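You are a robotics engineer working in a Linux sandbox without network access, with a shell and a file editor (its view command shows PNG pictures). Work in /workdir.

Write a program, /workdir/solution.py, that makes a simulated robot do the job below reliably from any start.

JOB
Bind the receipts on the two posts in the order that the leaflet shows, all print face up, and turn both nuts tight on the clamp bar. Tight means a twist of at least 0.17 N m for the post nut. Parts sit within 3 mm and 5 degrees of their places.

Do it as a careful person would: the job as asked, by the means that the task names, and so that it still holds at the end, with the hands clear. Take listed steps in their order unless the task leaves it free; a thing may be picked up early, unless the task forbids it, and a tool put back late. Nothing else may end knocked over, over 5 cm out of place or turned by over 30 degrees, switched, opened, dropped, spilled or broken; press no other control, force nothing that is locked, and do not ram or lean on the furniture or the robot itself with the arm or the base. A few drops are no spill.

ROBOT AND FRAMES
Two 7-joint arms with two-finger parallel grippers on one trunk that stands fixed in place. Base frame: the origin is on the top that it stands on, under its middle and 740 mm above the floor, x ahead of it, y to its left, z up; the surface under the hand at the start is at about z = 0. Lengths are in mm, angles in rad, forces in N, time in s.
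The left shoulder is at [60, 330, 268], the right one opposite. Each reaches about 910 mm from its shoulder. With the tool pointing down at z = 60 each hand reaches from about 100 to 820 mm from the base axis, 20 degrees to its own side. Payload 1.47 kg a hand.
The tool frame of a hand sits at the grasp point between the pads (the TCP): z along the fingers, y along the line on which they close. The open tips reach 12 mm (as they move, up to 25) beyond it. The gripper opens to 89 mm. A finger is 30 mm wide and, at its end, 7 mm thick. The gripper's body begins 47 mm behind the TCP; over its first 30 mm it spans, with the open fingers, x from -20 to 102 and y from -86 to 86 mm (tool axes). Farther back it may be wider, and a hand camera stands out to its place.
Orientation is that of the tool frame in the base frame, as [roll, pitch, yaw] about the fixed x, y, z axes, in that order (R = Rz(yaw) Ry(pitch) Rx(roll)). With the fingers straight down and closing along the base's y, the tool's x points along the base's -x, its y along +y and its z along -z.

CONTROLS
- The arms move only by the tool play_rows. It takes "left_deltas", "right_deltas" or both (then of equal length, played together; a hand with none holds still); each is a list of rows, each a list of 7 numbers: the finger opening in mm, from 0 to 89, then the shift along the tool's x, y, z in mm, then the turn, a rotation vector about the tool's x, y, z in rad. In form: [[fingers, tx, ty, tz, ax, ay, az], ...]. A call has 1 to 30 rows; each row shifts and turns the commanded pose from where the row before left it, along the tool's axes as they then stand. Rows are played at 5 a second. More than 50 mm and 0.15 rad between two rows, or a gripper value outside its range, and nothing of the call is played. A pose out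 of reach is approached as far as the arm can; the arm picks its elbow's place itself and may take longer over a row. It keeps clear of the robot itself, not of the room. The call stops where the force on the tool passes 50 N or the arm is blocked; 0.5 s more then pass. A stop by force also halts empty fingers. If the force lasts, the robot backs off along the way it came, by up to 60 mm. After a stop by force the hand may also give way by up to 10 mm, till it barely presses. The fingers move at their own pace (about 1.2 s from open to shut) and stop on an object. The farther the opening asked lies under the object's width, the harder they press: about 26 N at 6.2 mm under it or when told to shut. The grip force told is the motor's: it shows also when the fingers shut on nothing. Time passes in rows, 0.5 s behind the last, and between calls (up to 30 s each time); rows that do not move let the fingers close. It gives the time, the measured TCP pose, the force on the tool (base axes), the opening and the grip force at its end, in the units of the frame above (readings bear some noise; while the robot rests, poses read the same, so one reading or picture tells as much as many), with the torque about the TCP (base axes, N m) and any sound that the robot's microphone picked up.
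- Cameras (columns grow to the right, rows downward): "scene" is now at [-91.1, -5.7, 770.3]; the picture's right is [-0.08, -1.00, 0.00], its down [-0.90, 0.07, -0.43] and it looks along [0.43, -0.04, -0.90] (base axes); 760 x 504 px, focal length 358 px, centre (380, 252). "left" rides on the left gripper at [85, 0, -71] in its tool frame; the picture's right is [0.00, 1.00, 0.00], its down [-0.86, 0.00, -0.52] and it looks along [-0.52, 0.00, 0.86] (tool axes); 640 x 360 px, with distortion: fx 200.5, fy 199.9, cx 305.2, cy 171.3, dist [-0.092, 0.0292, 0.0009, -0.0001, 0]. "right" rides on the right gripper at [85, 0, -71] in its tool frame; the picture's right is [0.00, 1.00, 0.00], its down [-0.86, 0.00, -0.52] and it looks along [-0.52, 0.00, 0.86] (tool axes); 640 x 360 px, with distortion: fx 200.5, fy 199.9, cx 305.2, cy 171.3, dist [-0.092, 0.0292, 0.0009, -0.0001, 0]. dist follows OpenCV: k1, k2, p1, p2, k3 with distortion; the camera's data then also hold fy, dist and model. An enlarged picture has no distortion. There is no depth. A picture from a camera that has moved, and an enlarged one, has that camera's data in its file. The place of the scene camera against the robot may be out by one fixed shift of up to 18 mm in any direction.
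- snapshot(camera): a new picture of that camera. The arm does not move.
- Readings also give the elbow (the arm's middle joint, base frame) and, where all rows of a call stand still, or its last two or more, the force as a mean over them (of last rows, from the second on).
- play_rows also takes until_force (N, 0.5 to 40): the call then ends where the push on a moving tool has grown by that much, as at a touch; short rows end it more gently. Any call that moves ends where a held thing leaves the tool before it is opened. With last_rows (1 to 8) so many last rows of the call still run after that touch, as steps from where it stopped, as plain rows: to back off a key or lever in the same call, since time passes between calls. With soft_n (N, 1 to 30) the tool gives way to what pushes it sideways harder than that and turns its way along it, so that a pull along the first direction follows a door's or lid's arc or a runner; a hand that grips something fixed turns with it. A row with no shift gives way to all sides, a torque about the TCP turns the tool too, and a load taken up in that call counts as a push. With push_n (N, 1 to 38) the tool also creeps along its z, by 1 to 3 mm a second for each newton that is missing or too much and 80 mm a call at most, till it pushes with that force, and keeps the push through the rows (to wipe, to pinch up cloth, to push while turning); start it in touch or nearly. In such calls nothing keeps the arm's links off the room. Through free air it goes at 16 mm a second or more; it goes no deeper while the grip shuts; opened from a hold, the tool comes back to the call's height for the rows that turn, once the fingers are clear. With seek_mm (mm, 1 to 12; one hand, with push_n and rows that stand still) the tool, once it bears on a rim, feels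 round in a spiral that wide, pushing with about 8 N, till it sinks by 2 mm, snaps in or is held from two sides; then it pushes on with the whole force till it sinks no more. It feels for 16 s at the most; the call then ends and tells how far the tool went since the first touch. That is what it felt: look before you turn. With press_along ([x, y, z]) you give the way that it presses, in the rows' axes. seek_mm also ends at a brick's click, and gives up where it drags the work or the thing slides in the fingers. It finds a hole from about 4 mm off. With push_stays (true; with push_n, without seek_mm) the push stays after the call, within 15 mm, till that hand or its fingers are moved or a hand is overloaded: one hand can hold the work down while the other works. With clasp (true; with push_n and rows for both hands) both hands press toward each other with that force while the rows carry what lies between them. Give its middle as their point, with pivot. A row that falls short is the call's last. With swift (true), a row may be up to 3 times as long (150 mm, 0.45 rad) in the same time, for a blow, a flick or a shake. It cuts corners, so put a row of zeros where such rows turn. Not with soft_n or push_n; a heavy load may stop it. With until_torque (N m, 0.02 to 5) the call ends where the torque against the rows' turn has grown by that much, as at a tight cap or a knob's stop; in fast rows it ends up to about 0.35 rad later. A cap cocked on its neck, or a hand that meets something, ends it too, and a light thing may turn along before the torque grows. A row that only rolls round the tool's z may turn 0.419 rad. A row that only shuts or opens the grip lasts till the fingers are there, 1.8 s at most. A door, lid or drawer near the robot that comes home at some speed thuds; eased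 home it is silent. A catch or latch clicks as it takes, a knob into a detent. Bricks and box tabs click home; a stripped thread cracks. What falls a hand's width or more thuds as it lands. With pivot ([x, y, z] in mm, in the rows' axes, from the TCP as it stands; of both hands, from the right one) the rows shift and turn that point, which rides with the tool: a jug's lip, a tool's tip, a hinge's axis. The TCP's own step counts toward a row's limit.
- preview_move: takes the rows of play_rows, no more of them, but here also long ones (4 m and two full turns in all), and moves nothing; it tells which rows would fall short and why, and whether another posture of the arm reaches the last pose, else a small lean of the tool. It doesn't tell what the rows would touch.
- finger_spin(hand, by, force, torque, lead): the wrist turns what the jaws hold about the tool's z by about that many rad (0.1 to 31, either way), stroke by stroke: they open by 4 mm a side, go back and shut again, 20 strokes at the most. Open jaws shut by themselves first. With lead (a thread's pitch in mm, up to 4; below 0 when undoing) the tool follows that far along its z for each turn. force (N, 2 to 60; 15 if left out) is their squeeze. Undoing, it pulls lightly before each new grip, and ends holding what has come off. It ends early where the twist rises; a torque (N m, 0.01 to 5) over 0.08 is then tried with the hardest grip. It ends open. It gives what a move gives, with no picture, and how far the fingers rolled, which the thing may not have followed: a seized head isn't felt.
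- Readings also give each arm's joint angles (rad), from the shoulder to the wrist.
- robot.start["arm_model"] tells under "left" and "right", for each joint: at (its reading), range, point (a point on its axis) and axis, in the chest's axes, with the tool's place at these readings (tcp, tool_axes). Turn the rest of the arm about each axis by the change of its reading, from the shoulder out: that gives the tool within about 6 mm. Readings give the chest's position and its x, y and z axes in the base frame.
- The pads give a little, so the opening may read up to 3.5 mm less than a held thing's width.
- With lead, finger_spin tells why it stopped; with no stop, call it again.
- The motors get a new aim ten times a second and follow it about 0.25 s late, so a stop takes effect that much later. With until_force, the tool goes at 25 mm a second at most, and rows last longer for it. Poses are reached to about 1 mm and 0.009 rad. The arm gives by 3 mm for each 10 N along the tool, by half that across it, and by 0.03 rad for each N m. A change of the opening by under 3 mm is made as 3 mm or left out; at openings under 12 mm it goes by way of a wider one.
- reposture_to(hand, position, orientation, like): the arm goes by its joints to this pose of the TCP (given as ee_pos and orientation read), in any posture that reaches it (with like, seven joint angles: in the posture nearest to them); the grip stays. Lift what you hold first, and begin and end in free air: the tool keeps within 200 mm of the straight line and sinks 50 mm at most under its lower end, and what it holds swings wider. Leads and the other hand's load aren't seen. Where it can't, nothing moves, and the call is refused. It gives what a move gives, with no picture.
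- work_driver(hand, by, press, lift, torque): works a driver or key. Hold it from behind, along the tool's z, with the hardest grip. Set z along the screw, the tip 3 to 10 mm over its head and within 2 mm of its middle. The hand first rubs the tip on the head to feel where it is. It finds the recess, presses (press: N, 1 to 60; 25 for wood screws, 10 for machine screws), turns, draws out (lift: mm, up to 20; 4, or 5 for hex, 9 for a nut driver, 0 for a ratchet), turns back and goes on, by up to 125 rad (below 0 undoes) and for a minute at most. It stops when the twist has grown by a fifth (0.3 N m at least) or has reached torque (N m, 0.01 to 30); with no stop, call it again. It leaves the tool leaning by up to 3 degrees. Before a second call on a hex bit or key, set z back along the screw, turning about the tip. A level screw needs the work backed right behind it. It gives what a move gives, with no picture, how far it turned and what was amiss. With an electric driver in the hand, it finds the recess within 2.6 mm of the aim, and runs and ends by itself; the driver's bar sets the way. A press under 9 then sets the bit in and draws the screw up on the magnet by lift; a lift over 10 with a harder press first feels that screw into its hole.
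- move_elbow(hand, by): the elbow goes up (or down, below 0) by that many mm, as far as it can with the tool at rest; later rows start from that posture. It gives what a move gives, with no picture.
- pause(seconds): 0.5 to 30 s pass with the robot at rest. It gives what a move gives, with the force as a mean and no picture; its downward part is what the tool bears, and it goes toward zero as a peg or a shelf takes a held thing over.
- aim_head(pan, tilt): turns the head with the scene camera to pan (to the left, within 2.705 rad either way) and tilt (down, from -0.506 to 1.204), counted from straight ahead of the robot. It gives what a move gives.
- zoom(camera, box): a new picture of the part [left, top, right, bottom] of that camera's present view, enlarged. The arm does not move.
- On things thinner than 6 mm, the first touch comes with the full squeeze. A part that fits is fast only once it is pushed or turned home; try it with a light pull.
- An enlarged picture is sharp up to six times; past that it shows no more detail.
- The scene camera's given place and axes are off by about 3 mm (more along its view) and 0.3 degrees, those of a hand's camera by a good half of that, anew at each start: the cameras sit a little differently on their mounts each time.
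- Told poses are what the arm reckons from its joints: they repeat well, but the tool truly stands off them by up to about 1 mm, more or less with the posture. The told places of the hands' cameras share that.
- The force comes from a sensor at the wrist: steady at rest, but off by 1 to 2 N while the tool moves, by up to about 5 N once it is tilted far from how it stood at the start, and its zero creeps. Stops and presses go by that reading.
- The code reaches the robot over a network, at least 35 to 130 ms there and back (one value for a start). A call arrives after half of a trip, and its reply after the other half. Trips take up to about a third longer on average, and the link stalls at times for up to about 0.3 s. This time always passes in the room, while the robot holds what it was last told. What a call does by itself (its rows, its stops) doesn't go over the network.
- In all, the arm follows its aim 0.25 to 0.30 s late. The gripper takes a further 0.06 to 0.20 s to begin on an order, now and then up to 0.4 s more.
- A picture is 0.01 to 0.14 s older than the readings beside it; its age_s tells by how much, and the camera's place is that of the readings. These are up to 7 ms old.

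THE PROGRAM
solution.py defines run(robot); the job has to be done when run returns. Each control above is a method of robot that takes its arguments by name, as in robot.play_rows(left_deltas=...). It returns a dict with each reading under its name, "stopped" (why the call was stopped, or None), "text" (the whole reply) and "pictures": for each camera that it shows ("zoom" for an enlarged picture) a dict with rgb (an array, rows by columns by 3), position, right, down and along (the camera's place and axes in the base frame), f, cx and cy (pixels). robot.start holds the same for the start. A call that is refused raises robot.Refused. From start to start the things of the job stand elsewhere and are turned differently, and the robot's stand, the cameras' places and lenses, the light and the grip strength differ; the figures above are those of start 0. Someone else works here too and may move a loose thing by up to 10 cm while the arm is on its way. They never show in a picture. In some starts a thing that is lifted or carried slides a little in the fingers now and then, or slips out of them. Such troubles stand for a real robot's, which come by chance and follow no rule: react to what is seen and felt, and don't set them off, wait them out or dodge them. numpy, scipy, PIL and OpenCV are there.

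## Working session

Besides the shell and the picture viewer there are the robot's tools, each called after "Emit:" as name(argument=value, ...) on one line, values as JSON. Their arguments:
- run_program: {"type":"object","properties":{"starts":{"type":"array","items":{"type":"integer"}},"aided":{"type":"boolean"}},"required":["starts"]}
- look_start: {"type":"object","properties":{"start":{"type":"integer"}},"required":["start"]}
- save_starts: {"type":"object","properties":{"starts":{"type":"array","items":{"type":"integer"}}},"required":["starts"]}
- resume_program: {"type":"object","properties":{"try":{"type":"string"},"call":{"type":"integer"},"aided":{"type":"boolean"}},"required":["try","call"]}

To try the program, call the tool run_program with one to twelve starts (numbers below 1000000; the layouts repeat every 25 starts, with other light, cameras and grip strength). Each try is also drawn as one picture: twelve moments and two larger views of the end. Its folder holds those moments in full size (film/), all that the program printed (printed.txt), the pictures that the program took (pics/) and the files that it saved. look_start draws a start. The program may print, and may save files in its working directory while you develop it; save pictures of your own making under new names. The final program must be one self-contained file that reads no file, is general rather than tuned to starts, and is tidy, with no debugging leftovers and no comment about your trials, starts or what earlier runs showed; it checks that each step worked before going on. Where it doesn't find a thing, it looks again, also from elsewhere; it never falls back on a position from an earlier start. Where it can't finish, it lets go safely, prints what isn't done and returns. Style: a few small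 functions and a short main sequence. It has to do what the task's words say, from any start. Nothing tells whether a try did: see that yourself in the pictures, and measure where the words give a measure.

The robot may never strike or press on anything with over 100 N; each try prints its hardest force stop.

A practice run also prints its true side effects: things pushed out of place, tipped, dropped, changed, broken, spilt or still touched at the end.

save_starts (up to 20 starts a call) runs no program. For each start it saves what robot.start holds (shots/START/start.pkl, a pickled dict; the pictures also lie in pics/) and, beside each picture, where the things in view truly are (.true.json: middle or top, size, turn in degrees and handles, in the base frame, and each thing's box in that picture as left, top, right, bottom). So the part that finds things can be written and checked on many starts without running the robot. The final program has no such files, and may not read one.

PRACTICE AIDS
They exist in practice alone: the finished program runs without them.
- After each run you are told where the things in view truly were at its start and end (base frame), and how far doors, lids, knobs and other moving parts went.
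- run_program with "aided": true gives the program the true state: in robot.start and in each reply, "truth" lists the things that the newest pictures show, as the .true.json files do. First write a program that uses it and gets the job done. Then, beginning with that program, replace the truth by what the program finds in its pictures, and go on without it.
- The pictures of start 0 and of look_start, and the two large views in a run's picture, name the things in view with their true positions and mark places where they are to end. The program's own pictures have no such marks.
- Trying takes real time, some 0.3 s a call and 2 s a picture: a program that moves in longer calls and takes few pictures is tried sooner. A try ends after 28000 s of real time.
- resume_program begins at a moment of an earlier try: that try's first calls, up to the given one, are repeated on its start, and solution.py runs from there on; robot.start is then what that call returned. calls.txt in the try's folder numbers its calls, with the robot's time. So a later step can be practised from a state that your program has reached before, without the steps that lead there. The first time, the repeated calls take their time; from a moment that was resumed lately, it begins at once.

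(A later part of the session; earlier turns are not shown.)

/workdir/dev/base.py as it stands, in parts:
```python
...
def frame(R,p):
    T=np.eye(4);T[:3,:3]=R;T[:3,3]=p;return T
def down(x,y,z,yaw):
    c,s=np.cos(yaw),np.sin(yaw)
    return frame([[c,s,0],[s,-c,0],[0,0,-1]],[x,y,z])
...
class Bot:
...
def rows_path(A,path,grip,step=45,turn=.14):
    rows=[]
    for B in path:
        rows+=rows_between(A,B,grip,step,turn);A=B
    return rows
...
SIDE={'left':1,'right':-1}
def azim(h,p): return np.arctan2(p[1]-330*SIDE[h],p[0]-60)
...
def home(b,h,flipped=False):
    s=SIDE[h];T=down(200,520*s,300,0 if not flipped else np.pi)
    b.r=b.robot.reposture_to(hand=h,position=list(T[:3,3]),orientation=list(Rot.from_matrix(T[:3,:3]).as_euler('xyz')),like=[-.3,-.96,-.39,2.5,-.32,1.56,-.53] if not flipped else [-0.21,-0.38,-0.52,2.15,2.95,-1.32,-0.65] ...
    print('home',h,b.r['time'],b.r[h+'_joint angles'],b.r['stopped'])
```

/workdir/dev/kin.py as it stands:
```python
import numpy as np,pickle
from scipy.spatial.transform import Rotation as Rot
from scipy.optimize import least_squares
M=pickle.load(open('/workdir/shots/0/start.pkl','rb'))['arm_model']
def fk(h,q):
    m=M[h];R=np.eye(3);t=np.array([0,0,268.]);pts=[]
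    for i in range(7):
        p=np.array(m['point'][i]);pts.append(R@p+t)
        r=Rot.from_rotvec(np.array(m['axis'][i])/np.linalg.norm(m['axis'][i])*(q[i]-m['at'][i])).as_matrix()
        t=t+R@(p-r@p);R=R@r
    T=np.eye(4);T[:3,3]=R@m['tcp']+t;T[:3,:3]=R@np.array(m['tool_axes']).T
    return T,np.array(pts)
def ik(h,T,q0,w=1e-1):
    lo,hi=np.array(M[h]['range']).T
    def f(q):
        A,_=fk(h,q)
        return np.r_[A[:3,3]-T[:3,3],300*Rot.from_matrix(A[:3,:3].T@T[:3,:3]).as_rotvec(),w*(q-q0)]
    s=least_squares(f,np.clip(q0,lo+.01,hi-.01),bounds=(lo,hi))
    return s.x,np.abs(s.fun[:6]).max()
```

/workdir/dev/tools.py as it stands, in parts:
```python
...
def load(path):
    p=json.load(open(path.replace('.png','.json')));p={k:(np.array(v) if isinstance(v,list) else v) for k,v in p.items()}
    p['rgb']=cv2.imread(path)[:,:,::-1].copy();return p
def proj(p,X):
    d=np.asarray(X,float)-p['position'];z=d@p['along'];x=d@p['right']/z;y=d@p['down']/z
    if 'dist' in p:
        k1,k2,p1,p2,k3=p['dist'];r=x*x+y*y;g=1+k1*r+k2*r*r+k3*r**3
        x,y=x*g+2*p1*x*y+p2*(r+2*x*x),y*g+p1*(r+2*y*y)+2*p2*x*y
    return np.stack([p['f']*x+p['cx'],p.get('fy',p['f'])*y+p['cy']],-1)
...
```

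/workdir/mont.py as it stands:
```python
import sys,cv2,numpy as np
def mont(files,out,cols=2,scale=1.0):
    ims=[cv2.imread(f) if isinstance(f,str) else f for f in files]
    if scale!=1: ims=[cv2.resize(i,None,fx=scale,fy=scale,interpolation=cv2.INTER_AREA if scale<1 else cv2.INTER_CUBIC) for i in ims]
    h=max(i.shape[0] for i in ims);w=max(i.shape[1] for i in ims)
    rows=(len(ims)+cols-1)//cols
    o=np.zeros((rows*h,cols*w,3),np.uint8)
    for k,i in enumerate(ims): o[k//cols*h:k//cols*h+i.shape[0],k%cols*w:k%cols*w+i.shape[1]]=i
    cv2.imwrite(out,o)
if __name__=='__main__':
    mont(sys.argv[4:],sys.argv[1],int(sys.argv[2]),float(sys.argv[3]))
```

Emit:
run_program(starts=[0], aided=true)

```text
start 0: the program ran to its end; ended at 106 s after 77 calls; force stops 0; side effects: none; picture: runs/007_start0/film.png
truly, at the start (base frame, mm): binder back middle [305.0, -68.0, 44.0], turned 91.0 degrees; receipt wad middle [306.0, 291.0, 6.0], turned -82.0 degrees; tab divider middle [309.0, -259.0, 13.0], turned -88.0 degrees; receipt wad middle [133.0, 201.0, 6.0], turned -93.0 degrees; tab divider middle [479.0, -254.0, 13.0], turned -88.0 degrees; receipt wad middle [443.0, 196.0, 6.0], turned -85.0 degrees; tab divider middle [224.0, -261.0, 13.0], turned -88.0 degrees; receipt wad middle [140.0, -77.0, 6.0], turned -158.0 degrees; tab divider middle [394.0, -256.0, 13.0], turned -88.0 degrees; binder cover middle [449.0, -15.0, 11.0], turned -107.0 degrees; clamp bar middle [377.0, 24.0, 5.0], turned -91.0 degrees; post nut middle [40.0, -223.0, 8.0], turned 110.0 degrees; post nut middle [308.0, 115.0, 8.0], turned 137.0 degrees; divider rest middle [352.0, -250.0, 6.0], turned -88.0 degrees; leaflet middle [632.0, -50.0, 133.0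], turned -92.0 degrees; cover rest middle [475.0, -40.0, 6.0], turned -90.0 degrees
truly, at the end (base frame, mm): binder back middle [305.0, -68.0, 44.0], turned 91.0 degrees; receipt wad middle [305.0, -74.0, 15.0], turned 91.0 degrees; tab divider middle [305.0, -67.0, 22.0], turned 91.0 degrees; receipt wad middle [133.0, 201.0, 6.0], turned -93.0 degrees; tab divider middle [378.0, -63.0, 8.0], turned 111.0 degrees; receipt wad middle [443.0, 196.0, 6.0], turned -85.0 degrees; tab divider middle [224.0, -261.0, 13.0], turned -88.0 degrees; receipt wad middle [140.0, -77.0, 6.0], turned -158.0 degrees; tab divider middle [394.0, -256.0, 13.0], turned -88.0 degrees; binder cover middle [449.0, -15.0, 11.0], turned -107.0 degrees; clamp bar middle [377.0, 24.0, 5.0], turned -91.0 degrees; post nut middle [40.0, -223.0, 8.0], turned 110.0 degrees; post nut middle [308.0, 115.0, 8.0], turned 137.0 degrees; cover rest middle [475.0, -40.0, 6.0], turned -90.0 degrees; divider rest middle [352.0, -250.0, 6.0], turned -88.0 degrees; print head middle [305.0, 455.0, 6.0], turned -90.0 degrees
home left 3.0 [-0.318, -0.958, -0.389, 2.503, -0.312, 1.559, -0.543] None
home right 5.9 [-0.302, -0.965, -0.394, 2.503, -0.321, 1.564, -0.531] None
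down1 t 12.7 [306.3, 290.9, 25.2] [3.138, 0.0, 1.717] F [-0.4, 0.0, 0.1] M [0.0, -0.04, -0.01] w 66.8 0.0 
 grip t 14.6 [306.3, 290.8, 25.3] [3.138, 0.0, 1.716] F [-0.7, -0.5, 1.6] M [0.08, -0.11, 0.03] w 54.8 24.8 
 over t 23.7 [305.7, -74.4, 115.4] [3.14, -0.004, -1.557] F [-0.1, 0.2, -1.0] M [-0.03, -0.02, -0.01] w 54.8 25.6 
 placed t 25.9 [305.7, -74.7, 94.8] [3.138, 0.003, -1.55] F [-1.5, -0.3, 0.9] M [-0.08, 0.01, -0.04] w 54.8 25.3 stopped in row 8 (left hand): the force 
   bottom at 70.8 expected 6
down2 t 38.1 [309.0, -251.9, 28.7] [-3.138, 0.003, -1.536] F [0.0, 0.1, 0.0] M [-0.01, -0.01, 0.01] w 66.8 0.1 
 grip t 40.1 [309.0, -251.8, 28.9] [-3.138, 0.003, -1.536] F [0.0, 0.0, 0.3] M [-0.01, 0.01, 0.01] w 54.8 25.6 
 over t 48.6 [305.0, -73.9, 107.2] [3.141, -0.002, 1.59] F [0.0, 0.0, -0.1] M [0.02, -0.01, 0.01] w 54.8 25.2 
 placed t 50.8 [305.6, -73.4, 85.8] [3.141, -0.002, 1.59] F [-0.3, 0.5, 0.2] M [-0.02, -0.03, 0.0] w 54.8 25.4 stopped in row 8 (right hand): the force
   bottom at 69.8 expected 18
["left hand out of reach, approached as far as the arm can: row 7 (row 7: the arm would meet the robot's body; short by 4.0 mm and 0.017 rad)"]
down3 t 62.6 [182.2, 337.3, 220.2] [-3.14, 0.0, 0.868] F [0.0, -0.1, -0.2] M [0.01, 0.0, -0.01] w 67.2 0.1 
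 grip t 63.8 [182.2, 337.4, 220.1] [-3.14, 0.0, 0.868] F [-0.1, -0.1, -0.3] M [0.0, -0.01, 0.0] w 48.0 0.2 
 over t 71.0 [305.4, -74.2, 115.2] [3.136, -0.002, -1.551] F [0.1, -0.1, 0.0] M [0.01, 0.02, 0.0] w 48.0 0.1 
 placed t 75.8 [305.6, -74.8, 46.3] [-3.14, -0.002, -1.553] F [-0.1, 0.0, 1.2] M [0.0, 0.06, -0.01] w 48.4 0.3 stopped in row 19 (left hand): the force
   bottom at 22.3 expected 20
down4 t 90.0 [479.3, -247.4, 28.0] [-3.136, 0.0, -1.536] F [-0.3, 0.0, 0.0] M [0.0, -0.04, 0.01] w 66.8 0.1 
 grip t 92.0 [479.4, -247.4, 28.1] [-3.136, -0.002, -1.536] F [-0.2, -0.1, 0.4] M [0.03, -0.04, 0.01] w 54.8 25.6 
 over t 102.1 [305.3, -73.9, 107.5] [-3.141, 0.004, 1.592] F [-0.2, -0.1, -0.1] M [0.03, -0.04, 0.0] w 54.8 25.3 
 placed t 103.3 [305.5, -73.6, 103.6] [3.141, 0.002, 1.59] F [-0.3, 1.1, 0.3] M [0.02, -0.04, -0.01] w 54.8 25.1 stopped in row 3 (right hand): the force
   bottom at 87.6 expected 32
```

```bash
cd /workdir; cat > dev/show.py <<'EOF'
import sys,pickle,cv2,numpy as np,re
sys.path.insert(0,'/workdir')
from mont import mont
def show(run,pat,cols=3,scale=.8,out='/workdir/view/a.png'):
    P=pickle.load(open(run+'/pics.pkl','rb'));ims=[]
    for i,p in enumerate(P):
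        if re.search(pat,'%d:%s'%(i,p['tag'])):
            im=np.ascontiguousarray(p['rgb'][:,:,::-1]);cv2.putText(im,'%d %s %s'%(i,p['cam'],p['tag']),(5,18),0,.6,(0,255,255),2);ims.append(im)
    mont(ims,out,cols,scale)
if __name__=='__main__': show(sys.argv[1],sys.argv[2],*[f(a) for f,a in zip((int,float),sys.argv[3:])])
EOF
ls runs/007_start0; python3 dev/show.py runs/007_start0 '[a-z][124]$' 4 .62
```

```text
calls.txt
film
film.png
pics
pics.pkl
printed.txt
solution.py
```

View /workdir/view/a.png

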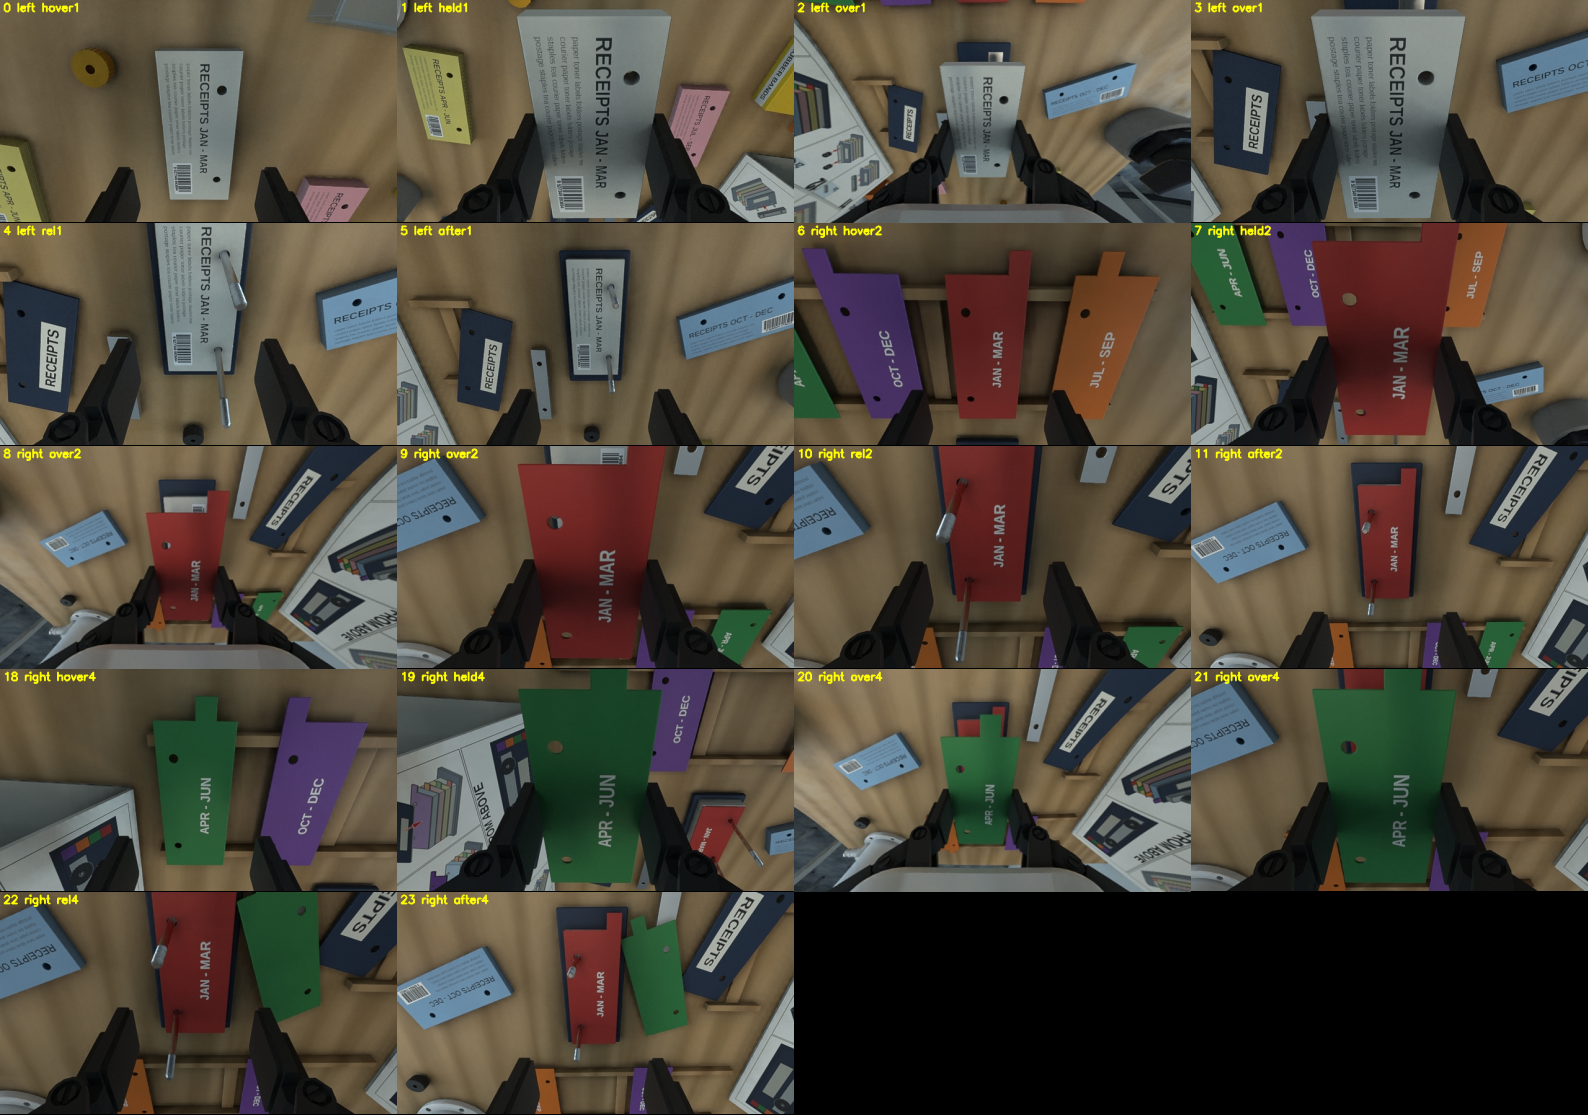

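```bash
cd /workdir; cat > dev/col.py <<'EOF'
import sys;sys.path.insert(0,'dev')
from tools import *
import pickle
np.set_printoptions(precision=2,suppress=True,linewidth=160)
names=['back','white','red','yellow','green','pink','orange','blue','purple','cover','bar','nut','nut']
D={};W={}
for i in range(40):
    s=pickle.load(open(f'shots/{i}/start.pkl','rb'));th=json.load(open(f'shots/{i}/pics/000_scene.true.json'))['things'][:13]
    for cam,p in s['pictures'].items():
        im=p['rgb'].astype(float)+4
        g=np.stack(np.meshgrid(np.arange(50,520,4),np.arange(-400,400,4)),-1).reshape(-1,2);q=proj(p,np.c_[g,0*g[:,0]]).astype(int)
        ok=(q[:,0]>=0)&(q[:,1]>=0)&(q[:,0]<im.shape[1])&(q[:,1]<im.shape[0]);c=np.log(im[q[ok,1],q[ok,0]])
        m=(c[:,0]-c[:,2]>.25)&(c[:,0]-c[:,1]>0)&(c[:,0]-c[:,1]<.45)&(c[:,1]-c[:,2]>.1)
        if m.sum()<500: continue
        wood=np.median(c[m],0);W.setdefault(cam,[]).append([wood[0]-wood[1],wood[2]-wood[1],wood.mean()])
        if cam=='scene': continue
        for n,t in zip(names,th):
            a=np.radians(t['yaw']);u=np.array([(x,y) for x in(-55,-25,0,25,50) for y in((-27,-5) if n=='back' else (0,) if n=='bar' else(20,))]) if n!='nut' else np.array([(7,0),(-7,0),(0,7),(0,-7)])
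            if n=='bar':u=u*.5
            X=np.c_[t['centre'][0]+u[:,0]*np.cos(a)-u[:,1]*np.sin(a),t['centre'][1]+u[:,0]*np.sin(a)+u[:,1]*np.cos(a),0*u[:,0]+(9 if n=='back' else t['centre'][2]+t['size'][2]/2)]
            q=proj(p,X).astype(int)
            if q[:,1].min()<5 or q[:,1].max()>190 or q[:,0].min()<5 or q[:,0].max()>635 or np.min((X-p['position'])@p['along'])<50: continue
            c=np.median(np.log(im[q[:,1],q[:,0]]),0)-wood
            D.setdefault(n,[]).append([c[0]-c[1],c[2]-c[1],c.mean()])
for k,v in {**W,**D}.items():
    v=np.array(v);print(k.ljust(7),len(v),'med',np.median(v,0),'p10',np.percentile(v,10,0),'p90',np.percentile(v,90,0))
EOF
python3 dev/col.py
```

```text
scene   40 med [ 0.19 -0.31  4.42] p10 [ 0.14 -0.36  4.31] p90 [ 0.22 -0.25  4.6 ]
right   40 med [ 0.18 -0.3   4.44] p10 [ 0.14 -0.35  4.31] p90 [ 0.23 -0.27  4.61]
left    40 med [ 0.18 -0.31  4.51] p10 [ 0.13 -0.35  4.34] p90 [ 0.22 -0.26  4.63]
back    44 med [-0.36  0.56 -0.57] p10 [-0.39  0.54 -0.64] p90 [-0.34  0.59 -0.52]
red     58 med [ 0.79  0.26 -0.31] p10 [ 0.68  0.22 -0.4 ] p90 [ 0.9   0.29 -0.17]
green   73 med [-0.93 -0.2  -0.37] p10 [-0.98 -0.22 -0.45] p90 [-0.86 -0.17 -0.3 ]
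pink    74 med [0.11 0.38 0.34] p10 [0.09 0.36 0.26] p90 [0.13 0.4  0.4 ]
purple  73 med [ 0.2   0.99 -0.12] p10 [ 0.15  0.92 -0.2 ] p90 [ 0.23  1.02 -0.03]
cover   56 med [-0.38  0.58 -0.65] p10 [-0.42  0.55 -0.74] p90 [-0.35  0.61 -0.56]
bar     54 med [-0.23  0.35  0.29] p10 [-0.27  0.3   0.02] p90 [-0.18  0.37  0.66]
nut     56 med [-0.2   0.31 -0.7 ] p10 [-0.22  0.27 -0.86] p90 [-0.15  0.36 -0.5 ]
white   59 med [-0.2   0.28  0.53] p10 [-0.22  0.27  0.44] p90 [-0.18  0.3   0.57]
orange  26 med [ 0.39 -0.32 -0.05] p10 [ 0.35 -0.48 -0.17] p90 [ 0.42 -0.24  0.04]
blue    24 med [-0.44  0.5   0.32] p10 [-0.45  0.31 -0.01] p90 [-0.26  0.51  0.38]
yellow  6 med [-0.15 -0.22  0.39] p10 [-0.2  -0.24  0.17] p90 [-0.13  0.22  0.42]
```

```bash
cd /workdir; python3 - <<'EOF'
import pickle,cv2,numpy as np
from mont import mont
P=pickle.load(open('runs/007_start0/pics.pkl','rb'))
f=lambda i,b:cv2.convertScaleAbs(cv2.resize(P[i]['rgb'][b[1]:b[3],b[0]:b[2],::-1],None,fx=3.5,fy=3.5,interpolation=cv2.INTER_CUBIC),alpha=1.5)
mont([f(4,(330,20,430,160)),f(4,(320,200,420,340)),f(10,(210,30,310,170)),f(10,(220,215,320,355))],'view/a.png',4)
print(P[4]['f'],P[4]['cx'],P[4]['cy'],P[4]['rgb'].shape)
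for p in P[:12]:
    T=p['T'][p['cam']];print(np.round(T[:3,:3].T@(p['position']-T[:3,3]),2),np.round(T[:3,:3].T@p['along'],4),np.round(T[:3,:3].T@p['right'],4))
EOF
```

```text
353.4 320.2 143.7 (358, 640, 3)
[ 84.57  -0.63 -69.64] [-5.175e-01 -6.000e-04  8.558e-01] [-1.500e-03  9.999e-01 -3.000e-04]
[ 84.38  -0.49 -69.53] [-0.5178 -0.      0.8555] [-8.e-04  1.e+00 -4.e-04]
[ 85.49   0.09 -69.36] [-5.180e-01  4.000e-04  8.553e-01] [ 6.e-04  1.e+00 -2.e-04]
[ 85.49   0.09 -69.36] [-5.180e-01  5.000e-04  8.554e-01] [ 6.e-04  1.e+00 -2.e-04]
[ 85.81   0.3  -69.36] [-5.179e-01  8.000e-04  8.555e-01] [ 1.e-04  1.e+00 -1.e-03]
[ 85.74   0.63 -69.63] [-0.5182  0.0011  0.8553] [-8.0e-04  1.0e+00 -1.9e-03]
[ 85.45   0.78 -71.14] [-0.5161 -0.0012  0.8566] [7.0e-04 1.0e+00 1.8e-03]
[ 85.53   0.31 -71.26] [-5.163e-01 -6.000e-04  8.563e-01] [-0.0012  0.9999 -0.    ]
[ 84.67  -0.63 -71.13] [-5.182e-01  1.000e-04  8.552e-01] [3.e-04 1.e+00 2.e-04]
[ 84.67  -0.63 -71.13] [-0.5182 -0.      0.8552] [3.e-04 1.e+00 3.e-04]
[ 84.57  -0.54 -71.03] [-5.174e-01 -7.000e-04  8.558e-01] [-1.e-04  1.e+00  8.e-04]
[ 84.51  -0.27 -71.16] [-5.182e-01 -5.000e-04  8.552e-01] [-2.e-04  1.e+00  5.e-04]
```

View /workdir/view/a.png

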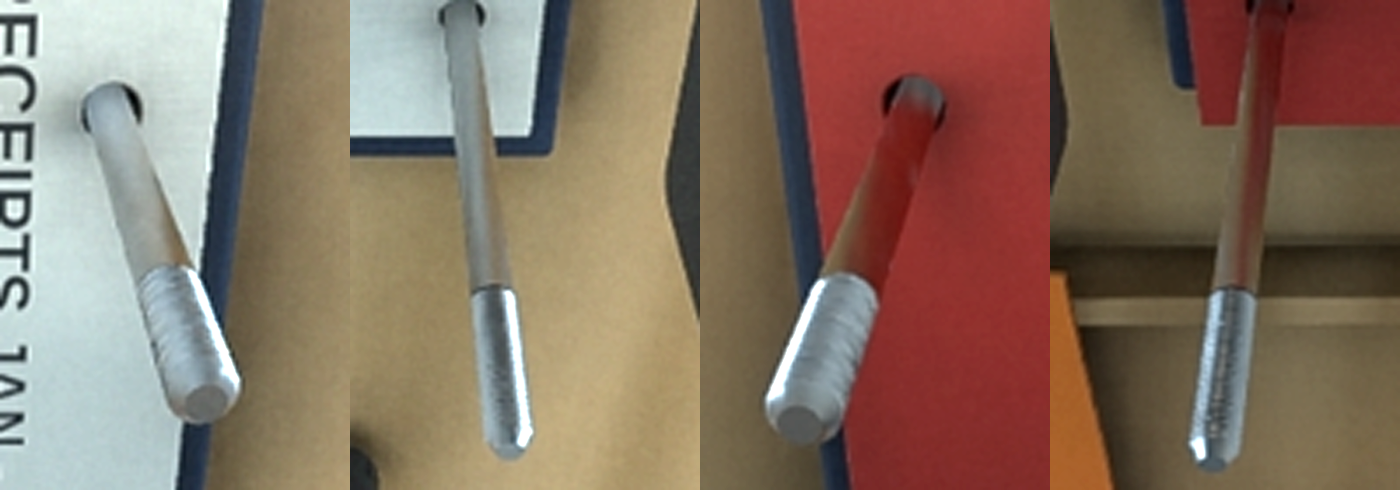

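```bash
cd /workdir; mkdir -p src; cat > src/a_head.py <<'EOF'
"""Binds the receipts: wads, dividers, cover and clamp bar go onto the posts, then both nuts are turned tight.

Lengths are in mm, angles in rad. A pose is a 4x4 matrix in the base frame. A part's frame lies in the middle
of its top face, x along its length, y toward its holes, z out of its print.
"""
from dataclasses import dataclass, replace

import cv2
import numpy as np
from scipy.spatial.transform import Rotation


@dataclass(frozen=True)
class Part:
    name: str
    size: tuple           # length, width, thickness
    colour: tuple         # log red/green, log blue/green and log brightness, each against the wood of the top
    holes: tuple = ()     # x, y, radius
    label: tuple = ()     # left, bottom, right, top
    tab: float = None     # y of a divider's tab
    shade: float = 0.35   # how far the log brightness may stray
    round: bool = False


def punched(y):
    return (-40, y, 3.25), (40, y, 3.25)


def wad(name, colour):
    return Part(name + " wad", (130, 55, 12), colour, punched(15.5), label=(21.6, -22, 57.8, -5.8))


def divider(name, colour, tab):
    return Part(name + " divider", (130, 55, 1.5), colour, punched(15.5), tab=tab, shade=0.5)


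NAVY = (-0.37, 0.57, -0.62)
BACK = Part("binder back", (156, 70, 9), NAVY, label=(-66, 6, 54, 25))
COVER = Part("cover", (134, 57, 3), NAVY, punched(15.5), label=(-38, -19, 38, 1))
BAR = Part("clamp bar", (120, 18, 9), (-0.22, 0.34, 0.35), punched(0), shade=0.7)
NUT = Part("nut", (25, 25, 16), (-0.2, 0.31, -0.8), ((0, 0, 2.5),), shade=0.45, round=True)
LEAFLET_ORDER = (
    wad("white", (-0.2, 0.28, 0.5)), divider("red", (0.79, 0.26, -0.31), -20.6),
    wad("yellow", (-0.15, -0.22, 0.36)), divider("green", (-0.93, -0.2, -0.37), -6.9),
    wad("pink", (0.11, 0.38, 0.3)), divider("orange", (0.4, -0.4, -0.05), 6.9),
    wad("blue", (-0.44, 0.5, 0.3)), divider("purple", (0.2, 0.99, -0.12), 20.6),
    COVER, BAR)
POSTS = np.array([[-46, 15.5, 78], [34, 15.5, 78]])   # their tips, in the frame of the back


# ---------------------------------------------------------------- poses

def pose(position=(0, 0, 0), turn=(0, 0, 0)):
    matrix = np.eye(4)
    matrix[:3, :3] = Rotation.from_rotvec(turn).as_matrix()
    matrix[:3, 3] = position
    return matrix


def level(x, y, z, yaw=0.0):
    return pose((x, y, z), (0, 0, yaw))


def apply(matrix, points):
    return np.asarray(points, float) @ matrix[:3, :3].T + matrix[:3, 3]


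def turn_of(matrix):
    return Rotation.from_matrix(matrix[:3, :3]).as_rotvec()


def yaw_of(matrix):
    return np.arctan2(matrix[1, 0], matrix[0, 0])


def tilt_of(matrix):
    return np.arccos(min(1.0, abs(matrix[2, 2])))


def wrap(angle):
    return (angle + np.pi) % (2 * np.pi) - np.pi


inv = np.linalg.inv
EOF
cat > src/b_see.py <<'EOF'


# ---------------------------------------------------------------- seeing

def project(picture, points):
    rays = points - picture["position"]
    depth = np.maximum(rays @ picture["along"], 1.0)
    return np.stack([picture["f"] * (rays @ picture["right"]) / depth + picture["cx"] - 0.5,
                     picture["f"] * (rays @ picture["down"]) / depth + picture["cy"] - 0.5], -1)


def sample(image, pixels):
    """Colours at these pixels; NaN outside the picture."""
    return cv2.remap(image, pixels.astype(np.float32), None, cv2.INTER_LINEAR, borderValue=(np.nan,) * 3)


def tint(rgb):
    red, green, blue = np.moveaxis(np.log(rgb + 4.0), -1, 0)
    return np.stack([red - green, blue - green, (red + green + blue) / 3], -1)


def wood_tint(picture):
    """The tint of the wooden top, which stands for the camera's colour cast and exposure."""
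    tints = tint(picture["rgb"][::3, ::3]).reshape(-1, 3)
    wooden = (np.abs(tints[:, :2] - (0.18, -0.31)) < 0.17).all(1)
    return np.median(tints[wooden], 0) if wooden.sum() > 200 else np.array([0.18, -0.31, 4.45])


def likeness(picture, rgb, part):
    """How well each colour suits the part, from 0 to 1. Shadow dulls a colour, so vivid ones get more slack."""
    off = tint(rgb) - picture["wood"] - part.colour
    slack = 0.075 + 0.16 * np.hypot(part.colour[0] + 0.19, part.colour[1] - 0.31)
    far = (off[..., 0] ** 2 + off[..., 1] ** 2) / slack ** 2 + ((off[..., 2] + 0.1) / (1.4 * part.shade)) ** 2
    return np.nan_to_num(1 / (1 + (far / 2) ** 2))


def box_corners(left, bottom, right, top):
    return np.array([[left, bottom], [right, bottom], [right, top], [left, top]], float)


def circle(x, y, radius, count):
    angles = np.arange(count) * 2 * np.pi / count
    return np.c_[x + radius * np.cos(angles), y + radius * np.sin(angles)]


def outline(part):
    x, y = np.array(part.size[:2]) / 2
    if part.round:
        return circle(0, 0, x, 40)
    corners = box_corners(-x, -y, x, y)
    if part.tab is None:
        return corners
    return np.insert(corners, 2, box_corners(x, part.tab - 6.9, x + 14, part.tab + 6.9), axis=0)


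def contour(corners, eye, depth):
    """Points and tangents along a counterclockwise polygon; where its wall shows, along the wall's foot."""
    edges = []
    for start, end in zip(corners, np.roll(corners, -1, 0)):
        length = np.linalg.norm(end - start)
        if length > 0.5:
            count, (tx, ty) = max(1, int(length / 3.5)), (end - start) / length
            z = -depth if (eye[:2] - start) @ (ty, -tx) > 0 else 0
            edges += [[*(start + (end - start) * (i + 0.5) / count), z, tx, ty, 0] for i in range(count)]
    return np.array(edges)


def visible_edges(part, eye):
    """The part's edges as seen from the eye: rows of point, tangent and group (0 outline, 1 holes, 2 label)."""
    thickness = part.size[2]
    groups = [(0, contour(outline(part), eye, thickness))]
    groups += [(1, contour(circle(*hole, 16)[::-1], eye, thickness * (thickness < 4))) for hole in part.holes]
    if part.label:
        groups.append((2, contour(box_corners(*part.label), eye, 0)))
    if part is BACK:
        for tip in POSTS:
            across = np.cross(eye - tip, (0, 0, 1))
            across *= 2.5 / np.linalg.norm(across)
            groups.append((1, np.array([[*(tip + side * across - (0, 0, below)), 0, 0, side]
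                                        for side in (-1, 1) for below in np.arange(2.5, 16, 1.2)])))
    return np.vstack([np.c_[edges, np.full(len(edges), group)] for group, edges in groups])


def hidden(points, eye, blocks):
    """Which points lie behind any block: a pose with the low and the high corner of a box."""
    mask = np.zeros(len(points), bool)
    for place, low, high in blocks:
        start = apply(inv(place), eye)
        rays = apply(inv(place), points) - start + 1e-9
        crossings = np.sort([(np.array(low) - start) / rays, (np.array(high) - start) / rays], 0)
        enter, leave = crossings[0].max(1), crossings[1].min(1)
        mask |= (enter < leave) & (enter < 1) & (leave > 0)
    return mask


def edge_offsets(picture, part, place, reach, blocks):
    """For each edge point: how far off (px) the picture's edge lies, within about reach mm, and how clear it is."""
    edges = visible_edges(part, apply(inv(place), picture["position"]))
    edges = edges[~hidden(apply(place, edges[:, :3]), picture["position"], blocks)]
    pixels = project(picture, apply(place, edges[:, :3]))
    along = project(picture, apply(place, edges[:, :3] + edges[:, 3:6])) - pixels
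    along /= np.linalg.norm(along, axis=1, keepdims=True) + 1e-9
    outward = along[:, ::-1] * (-1, 1)
    span = max(1.5, reach * picture["f"] / np.linalg.norm(place[:3, 3] - picture["position"]))
    steps = np.arange(-int(span) - 4, int(span) + 4.1, 0.5)
    line = pixels[:, None] + steps[:, None] * outward[:, None]
    colours = np.mean([sample(picture["smooth"], line + shift * along[:, None]) for shift in (-1, 0, 1)], 0)
    change = np.nan_to_num(np.linalg.norm(np.sqrt(colours[:, 8:-4]) - np.sqrt(colours[:, 4:-8]), axis=2))
    steps = steps[6:-6]
    own = likeness(picture, colours, part)
    border = np.where(edges[:, 6:] == 0, 0.15 + own[:, 1:-11] * (1.2 - own[:, 11:-1]), 1)
    peaks = (change >= np.roll(change, 1, 1)) & (change >= np.roll(change, -1, 1))
    merit = (peaks * np.sqrt(change) * border * np.exp(-0.5 * (steps / span) ** 2))[:, 1:-1]
    best, rows = merit.argmax(1) + 1, np.arange(len(edges))
    before, at, after = (change[rows, best + i] for i in (-1, 0, 1))
    offsets = steps[best] + 0.25 * (before - after) / np.minimum(before - 2 * at + after, -1e-6)
    clarity = np.clip((at - 0.25) / 0.5, 0, 1) * (merit.max(1) > 0)
    inside = np.isfinite(colours).all((1, 2))
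    return edges[inside], outward[inside], offsets[inside], clarity[inside], span


def fit(picture, part, guess, slack, blocks=()):
    """Refines a pose until the part's edges lie on the picture's. slack: how far its height (mm) and tilt may be off.

    Returns the pose and the share of the edges that were found, for the worst of outline, holes and label.
    """
    place = guess
    prior = np.diag(1 / np.array([30, 30, slack[0], slack[1], slack[1], 1e-4 if part.round else 0.5]))
    for reach in (7, 5, 3.5, 2.5, 1.5, 1, 0.7, 0.7):
        if len(visible_edges(part, np.ones(3))) == 0:
            break
        edges, outward, offsets, clarity, span = edge_offsets(picture, part, place, reach, blocks)
        if len(edges) < 25:
            return place, 0.0
        pixels = project(picture, apply(place, edges[:, :3]))
        slopes = np.stack([((project(picture, apply(place @ pose(d[:3], d[3:]), edges[:, :3])) - pixels)
                            * outward).sum(1) for d in np.eye(6) * 1e-3], 1) * 1e3
        drift = inv(guess) @ place
        drift, step = np.r_[drift[:3, 3], turn_of(drift)], np.zeros(6)
        for scale in (span, span / 2, span / 3, span / 4):
            weights = clarity / (1 + ((offsets - slopes @ step) / scale) ** 2) ** 2 / scale ** 2 / 4
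            step = np.linalg.solve(slopes.T * weights @ slopes + prior ** 2,
                                   slopes.T @ (weights * offsets) - prior ** 2 @ drift)
        place = place @ pose(step[:3], step[3:])
    found = clarity * (np.abs(offsets - slopes @ step) < 0.7 * span)
    return place, min(found[edges[:, 6] == group].mean() for group in set(edges[:, 6]))


def patches(picture, part, plane, extent, count):
    """Poses in the plane, within extent (x, y) of its origin, of the patches most like the part in colour and shape."""
    cell = 2.0
    length, width, thickness = part.size
    xs, ys = (np.arange(-half - length / 2, half + length / 2, cell) for half in extent)
    grid = np.stack([*np.meshgrid(xs, ys), np.full((len(ys), len(xs)), -thickness / 2)], -1)
    like = likeness(picture, sample(picture["smooth"], project(picture, apply(plane, grid))), part).astype(np.float32)
    u, v = np.meshgrid(*[np.arange(-int(length / 3) - 4, int(length / 3) + 5) * cell] * 2)
    angles = [0] if part.round else np.arange(0, np.pi, np.pi / 45)
    scores = []
    for angle in angles:
        x, y = u * np.cos(angle) + v * np.sin(angle), v * np.cos(angle) - u * np.sin(angle)
        out = np.hypot(x, y) - length / 2 if part.round else np.maximum(abs(x) - length / 2, abs(y) - width / 2)
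        rim, ring = (out < 0) & (out > -14), (out > 2) & (out < 10)
        scores.append(cv2.filter2D(like, -1, rim / rim.sum() - 0.8 * ring / ring.sum(), borderType=cv2.BORDER_CONSTANT))
    score, turn = np.max(scores, 0), np.argmax(scores, 0)
    for _ in range(count):
        at = np.unravel_index(score.argmax(), score.shape)
        if score[at] < 0.25:
            return
        yield plane @ level(*grid[at][:2], 0, angles[turn[at]])
        score[np.linalg.norm(grid - grid[at], axis=2) < max(width / 2, 25)] = 0


def detect(picture, part, plane, extent, slack, blocks=(), count=3):
    """All good sightings of the part near the plane's origin, as (quality, pose), the best first."""
    sightings = []
    for patch in patches(picture, part, plane, extent, count):
        turns = (0,) if part.round or part is BAR else (0, np.pi)
        fits = [fit(picture, part, patch @ level(0, 0, 0, turn), slack, blocks) for turn in turns]
        sightings.append(max(fits, key=lambda result: result[1])[::-1])
    return sorted(sightings, key=lambda sighting: -sighting[0])


def develop(picture, wood):
    return dict(picture, wood=wood, smooth=cv2.GaussianBlur(picture["rgb"].astype(np.float32), (0, 0), 0.7))
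EOF
cat > dev/P.py <<'EOF'
import sys,pickle,json,time
sys.path.insert(0,'/workdir');sys.path.insert(0,'/workdir/dev')
exec(open('/workdir/src/a_head.py').read()+open('/workdir/src/b_see.py').read())
from mont import mont
np.set_printoptions(precision=2,suppress=True,linewidth=170)
ALL={p.name.split()[0]:p for p in LEAFLET_ORDER};ALL.update(back=BACK,bar=BAR,nut=NUT)
def draw(pic,items,s=1,blocks=(),crop=False):
    im=cv2.convertScaleAbs(cv2.resize(np.ascontiguousarray(pic['rgb'][:,:,::-1]),None,fx=s,fy=s,interpolation=cv2.INTER_CUBIC),alpha=1.3);Q=[]
    for part,T,q in items:
        e=visible_edges(part,apply(inv(T),pic['position']));X=apply(T,e[:,:3]);X=X[~hidden(X,pic['position'],blocks)]
        px=(project(pic,X)+.5)*s-.5;Q.append(px)
        for u in px: cv2.circle(im,tuple(int(v*16) for v in u),12,(0,255,0) if q>.5 else (0,0,255),-1,cv2.LINE_AA,4)
        if len(px): cv2.putText(im,'%s %.2f'%(part.name[:6],q),tuple(int(v) for v in px.mean(0)),0,.45,(0,255,255),1)
    if crop and Q:
        Q=np.vstack(Q);a=np.maximum(Q.min(0)-15,0).astype(int);b=(Q.max(0)+15).astype(int);im=im[a[1]:b[1],a[0]:b[0]]
    return im
EOF
cat > dev/t1.py <<'EOF'
from P import *
from tools import load
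pic=load('runs/006_start0/pics/031_zoom.png');pic=develop(pic,wood_tint(pic));items=[]
for n,part in ALL.items():
    t=time.time()
    z=13.5 if part.tab is not None else 12 if part is COVER else part.size[2]
    S=detect(pic,part,level(270,-50,z),(300,450),(15,.15 if part is COVER else .01),count=4)
    print(n,'%.1fs'%(time.time()-t),[(round(q,2),T[:3,3].round().tolist(),round(np.degrees(yaw_of(T)))) for q,T in S])
    items+=[(part,T,q) for q,T in S]
cv2.imwrite('view/a.png',draw(pic,items,2))
EOF
python3 dev/t1.py
```

```text
white 0.7s [(np.float32(0.72), [324.0, 285.0, -6.0], -82), (np.float32(0.3), [325.0, 256.0, -2.0], 98), (np.float32(0.16), [574.0, -173.0, 3.0], 88), (np.float32(0.14), [318.0, 310.0, -3.0], -82)]
red 0.5s [(np.float32(1.0), [323.0, -260.0, -0.0], -88), (np.float32(0.35), [309.0, -284.0, 30.0], 91), (np.float32(0.32), [309.0, -224.0, 27.0], 92), (np.float32(0.17), [312.0, -308.0, 26.0], 91)]
yellow 0.6s [(np.float32(0.64), [148.0, 194.0, -2.0], -93), (np.float32(0.24), [146.0, 218.0, 7.0], -93), (np.float32(0.21), [147.0, 167.0, -2.0], 87), (np.float32(0.06), [150.0, 254.0, 1.0], 87)]
green 0.6s [(np.float32(1.0), [493.0, -256.0, 1.0], -88), (np.float32(0.29), [492.0, -283.0, 3.0], 91), (np.float32(0.26), [489.0, -226.0, 5.0], -89), (np.float32(0.04), [488.0, -201.0, 5.0], 92)]
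pink 0.6s [(np.float32(0.82), [459.0, 188.0, -2.0], -85), (np.float32(0.33), [457.0, 160.0, 3.0], 95), (np.float32(0.18), [453.0, 214.0, 4.0], -85), (np.float32(0.15), [451.0, 239.0, 4.0], 95)]
orange 0.5s [(np.float32(1.0), [237.0, -262.0, 2.0], -88), (np.float32(0.38), [236.0, -233.0, 4.0], 92), (np.float32(0.35), [237.0, -289.0, 4.0], -88), (np.float32(0.17), [235.0, -208.0, 4.0], 91)]
blue 0.6s [(np.float32(0.65), [155.0, -85.0, -4.0], -158), (np.float32(0.29), [130.0, -97.0, -6.0], 22), (np.float32(0.21), [187.0, -76.0, -21.0], -158), (np.float32(0.11), [208.0, -64.0, 6.0], 19)]
purple 0.5s [(np.float32(1.0), [406.0, -257.0, 5.0], -88), (np.float32(0.28), [402.0, -227.0, 10.0], 92), (np.float32(0.26), [404.0, -283.0, 9.0], 91), (np.float32(0.23), [404.0, -312.0, 10.0], 91)]
cover 0.6s [(np.float32(0.81), [463.0, -23.0, -2.0], -107), (np.float32(0.4), [446.0, -50.0, 8.0], 71), (np.float32(0.38), [297.0, -64.0, 10.0], -90), (np.float32(0.24), [467.0, 7.0, 10.0], 66)]
clamp 0.4s [(np.float32(0.96), [390.0, 16.0, -2.0], 88), (np.float32(0.58), [302.0, -81.0, -0.0], 91), (np.float32(0.33), [389.0, 38.0, 4.0], 92), (np.float32(0.3), [387.0, -7.0, 5.0], 85)]
back 0.6s [(np.float32(0.72), [319.0, -75.0, -6.0], 91), (np.float32(0.39), [457.0, -8.0, 4.0], 68), (np.float32(0.22), [327.0, -121.0, -18.0], 90), (np.float32(0.16), [323.0, -41.0, -13.0], 91)]
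bar 0.4s [(np.float32(0.96), [390.0, 16.0, -2.0], 88), (np.float32(0.58), [302.0, -81.0, -0.0], 91), (np.float32(0.33), [389.0, 38.0, 4.0], 92), (np.float32(0.3), [387.0, -7.0, 5.0], 85)]
nut 0.1s [(np.float32(0.68), [51.0, -228.0, 11.0], 0), (np.float32(0.58), [318.0, 106.0, 10.0], 0), (np.float32(0.33), [2.0, 30.0, 15.0], 0), (np.float32(0.29), [-2.0, -42.0, 13.0], 0)]
```

View /workdir/view/a.png

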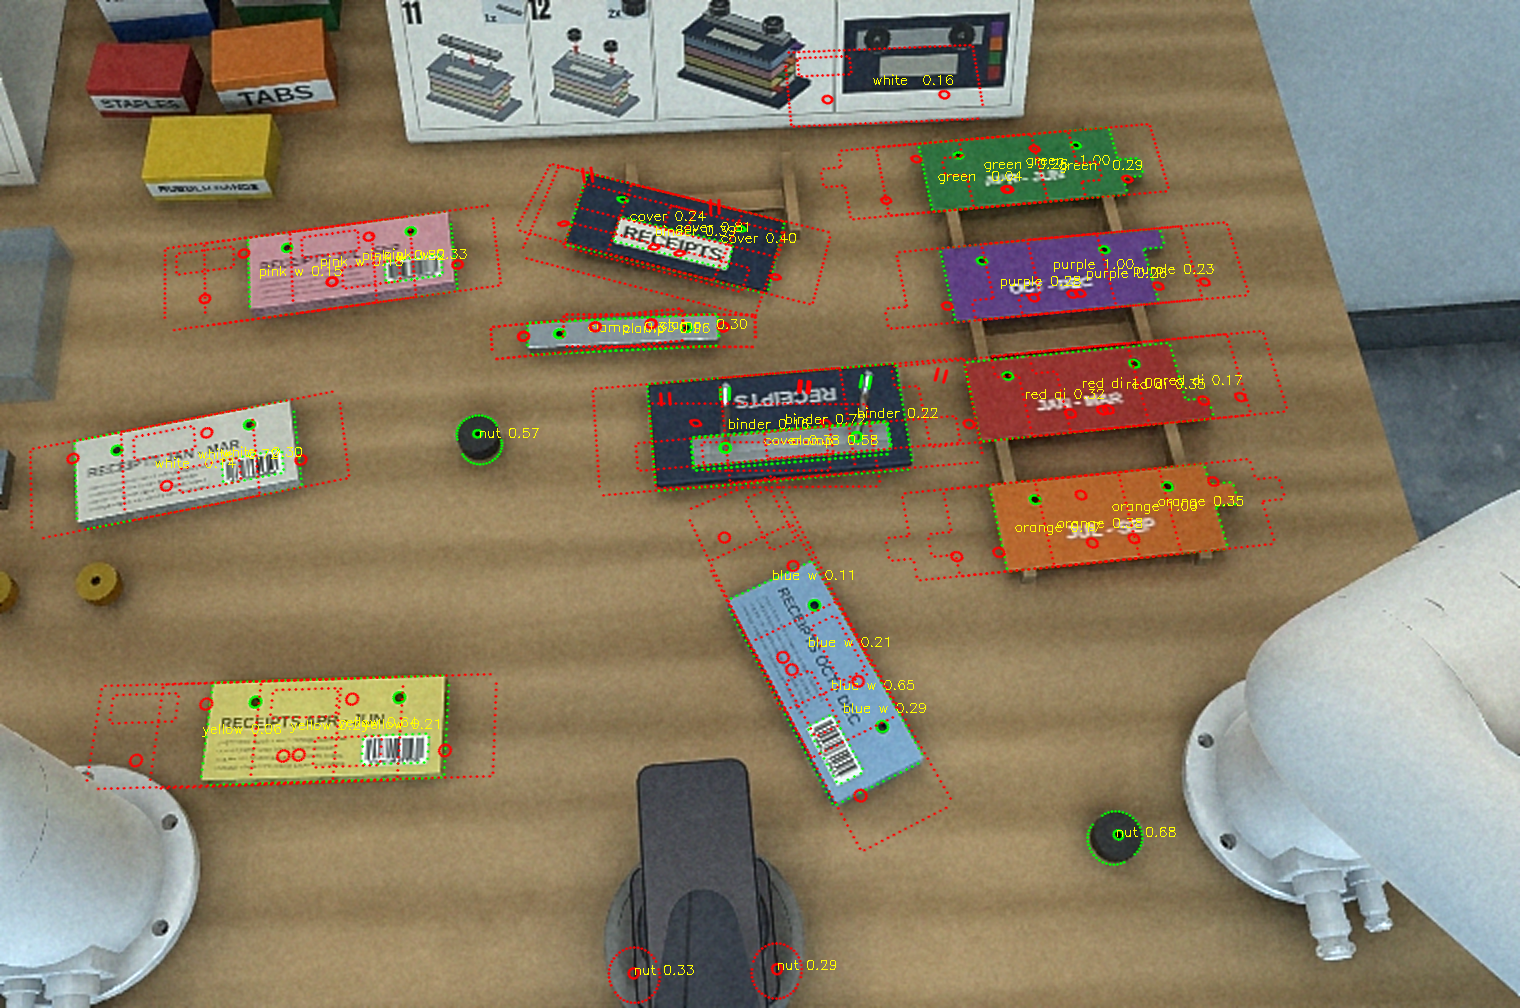

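```bash
cd /workdir; python3 - <<'EOF'
import sys;sys.path.insert(0,'dev')
from kin import *
from base import *
for P,yaw in(((350,-270,230),.2),):
    for q0,dy in(([0,-.3,0,2,0,1.2,0],0),([-1.3,.3,1.7,2.4,2.5,-.9,0.6],np.pi),([1.7,.3,-1.7,2.4,-2.5,-.9,-.6],np.pi),([.9,0,-.7,2.4,2.6,-.9,0],np.pi)):
        q,e=ik('right',down(*P,yaw+dy),np.array(q0,float),.3);print(q.round(2).tolist(),'%.1f'%e,'elbow',fk('right',q)[1][3],'wrist',fk('right',q)[1][5])
EOF
cat dev/base.py > solution.py; python3 -c "
import json;print('L='+repr(json.load(open('dev/layouts.json'))))" >> solution.py; cat >> solution.py <<'EOF'
LIKE={'N':([.2,-.7,0,2.55,0,1.25,0],0),'A':([-1.3,.3,1.7,2.4,2.5,-.9,0.6],np.pi),'B':([1.7,.3,-1.7,2.4,-2.5,-.9,-.6],np.pi)}
def polar(h,A,B,mid,bulge):
    o=np.array([60,330*SIDE[h]]);v=[]
    for T in(A,B):
        az=azim(h,T[:3,3]);v.append(np.array([np.linalg.norm(T[:2,3]-o),az,T[2,3],mid+wrap(yaw_of(T)-az-mid)]))
    out=[]
    for t in np.arange(1,6)/6:
        r,az,z,y=v[0]+(v[1]-v[0])*t;r+=bulge*np.sin(np.pi*t)
        out.append(down(o[0]+r*np.cos(az),o[1]+r*np.sin(az),z,az+y))
    return out+[B]
def run(robot):
    b=Bot(robot);home(b,'left');home(b,'right');res={};n=0
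    for post in 'NAB':
      for h in('right','left'):
        s=SIDE[h];like,mid=LIKE[post];T=down(350,270*s,230,-.2*s+mid)
        b.r=robot.reposture_to(hand=h,position=list(T[:3,3]),orientation=list(Rot.from_matrix(T[:3,:3]).as_euler('xyz')),like=like)
        print(post,h,b.r['time'],b.r[h+'_joint angles']);A=b.pose(h)
        def ok(path):
            t=robot.preview_move(**{h+'_deltas':rows_path(A,path,65,4000,4)})['text'];return 'short' not in t
        for li,lay in enumerate(L):
            _,bc,ba=lay[0];ba=np.radians(ba)
            for k in range(1,13):
                name,c,a=lay[k];a=np.radians(a);c=np.array(c[:2],float)
                if 'div' in name:c-=7*np.array([np.cos(a),np.sin(a)])
                got=res.setdefault((li,k),[])
                if any(g.endswith('+') for g in got): continue
                r=np.linalg.norm(c-[60,330*s])
                if r>740 or (post!='N' and r>580): continue
                dx,dy=(-6,0) if k<10 else(-6,15.5) if k==10 else((-46,34)[k-11],15.5)
                t=np.array(bc[:2])+[dx*np.cos(ba)-dy*np.sin(ba),dx*np.sin(ba)+dy*np.cos(ba)]
                opts=[(a+f,ba+f) for f in(0,np.pi)] if k<10 else[(a+f,ba+g) for f in(0,np.pi) for g in(0,np.pi)] if k==10 else[(azim(h,c)+mid+f,azim(h,t)+mid+g) for f in(0,1.5,-1.5) for g in(0,)]
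                opts.sort(key=lambda o:max(abs(wrap(o[0]-azim(h,c)-mid)),abs(wrap(o[1]-azim(h,t)-mid))))
                pick=full=False
                for ya,yb in opts:
                    H=down(*c,135,ya);G=down(*t,135,yb)
                    for bu in(0,-60):
                        p=polar(h,A,H,mid,bu)+[down(*c,27,ya),H]
                        if ok(p):break
                    else: continue
                    pick=True
                    if any(ok(p+polar(h,H,G,mid,bu)+[down(*t,33 if k==1 else 45 if k<9 else 85,yb)]) for bu in(0,-60,60)): full=True;break
                if pick: got.append(h[0]+post+('+' if full else '-'))
        home(b,h)
    for li,lay in enumerate(L):
        print(li,'back',lay[0][1][:2],lay[0][2],' '.join('%d%s%s'%(k,lay[k][1][:2] if not any(g.endswith('+') for g in res[li,k]) else '',','.join(res[li,k]) or 'NONE') for k in range(1,13) if res[li,k]!=['rN+']).replace('.0',''))
EOF
```

```text
[0.12, -0.61, 0.07, 2.58, 0.05, 1.17, -0.04] 0.0 elbow [ -65.71 -340.93  537.58] wrist [ 275.   -282.09  476.77]
[-1.36, 0.46, 1.9, 2.15, 2.68, -1.19, 0.56] 0.0 elbow [ 132.55 -430.21  538.74] wrist [ 404.88 -217.51  476.77]
[1.76, 0.46, -1.9, 2.15, -2.68, -1.19, -0.56] 0.0 elbow [  87.   -208.48  538.38] wrist [ 421.13 -296.81  476.77]
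[1.09, -0.11, -0.82, 2.12, 3.05, -1.1, 0.11] 0.0 elbow [  96.21 -343.92  563.11] wrist [ 422.38 -246.97  476.77]
```

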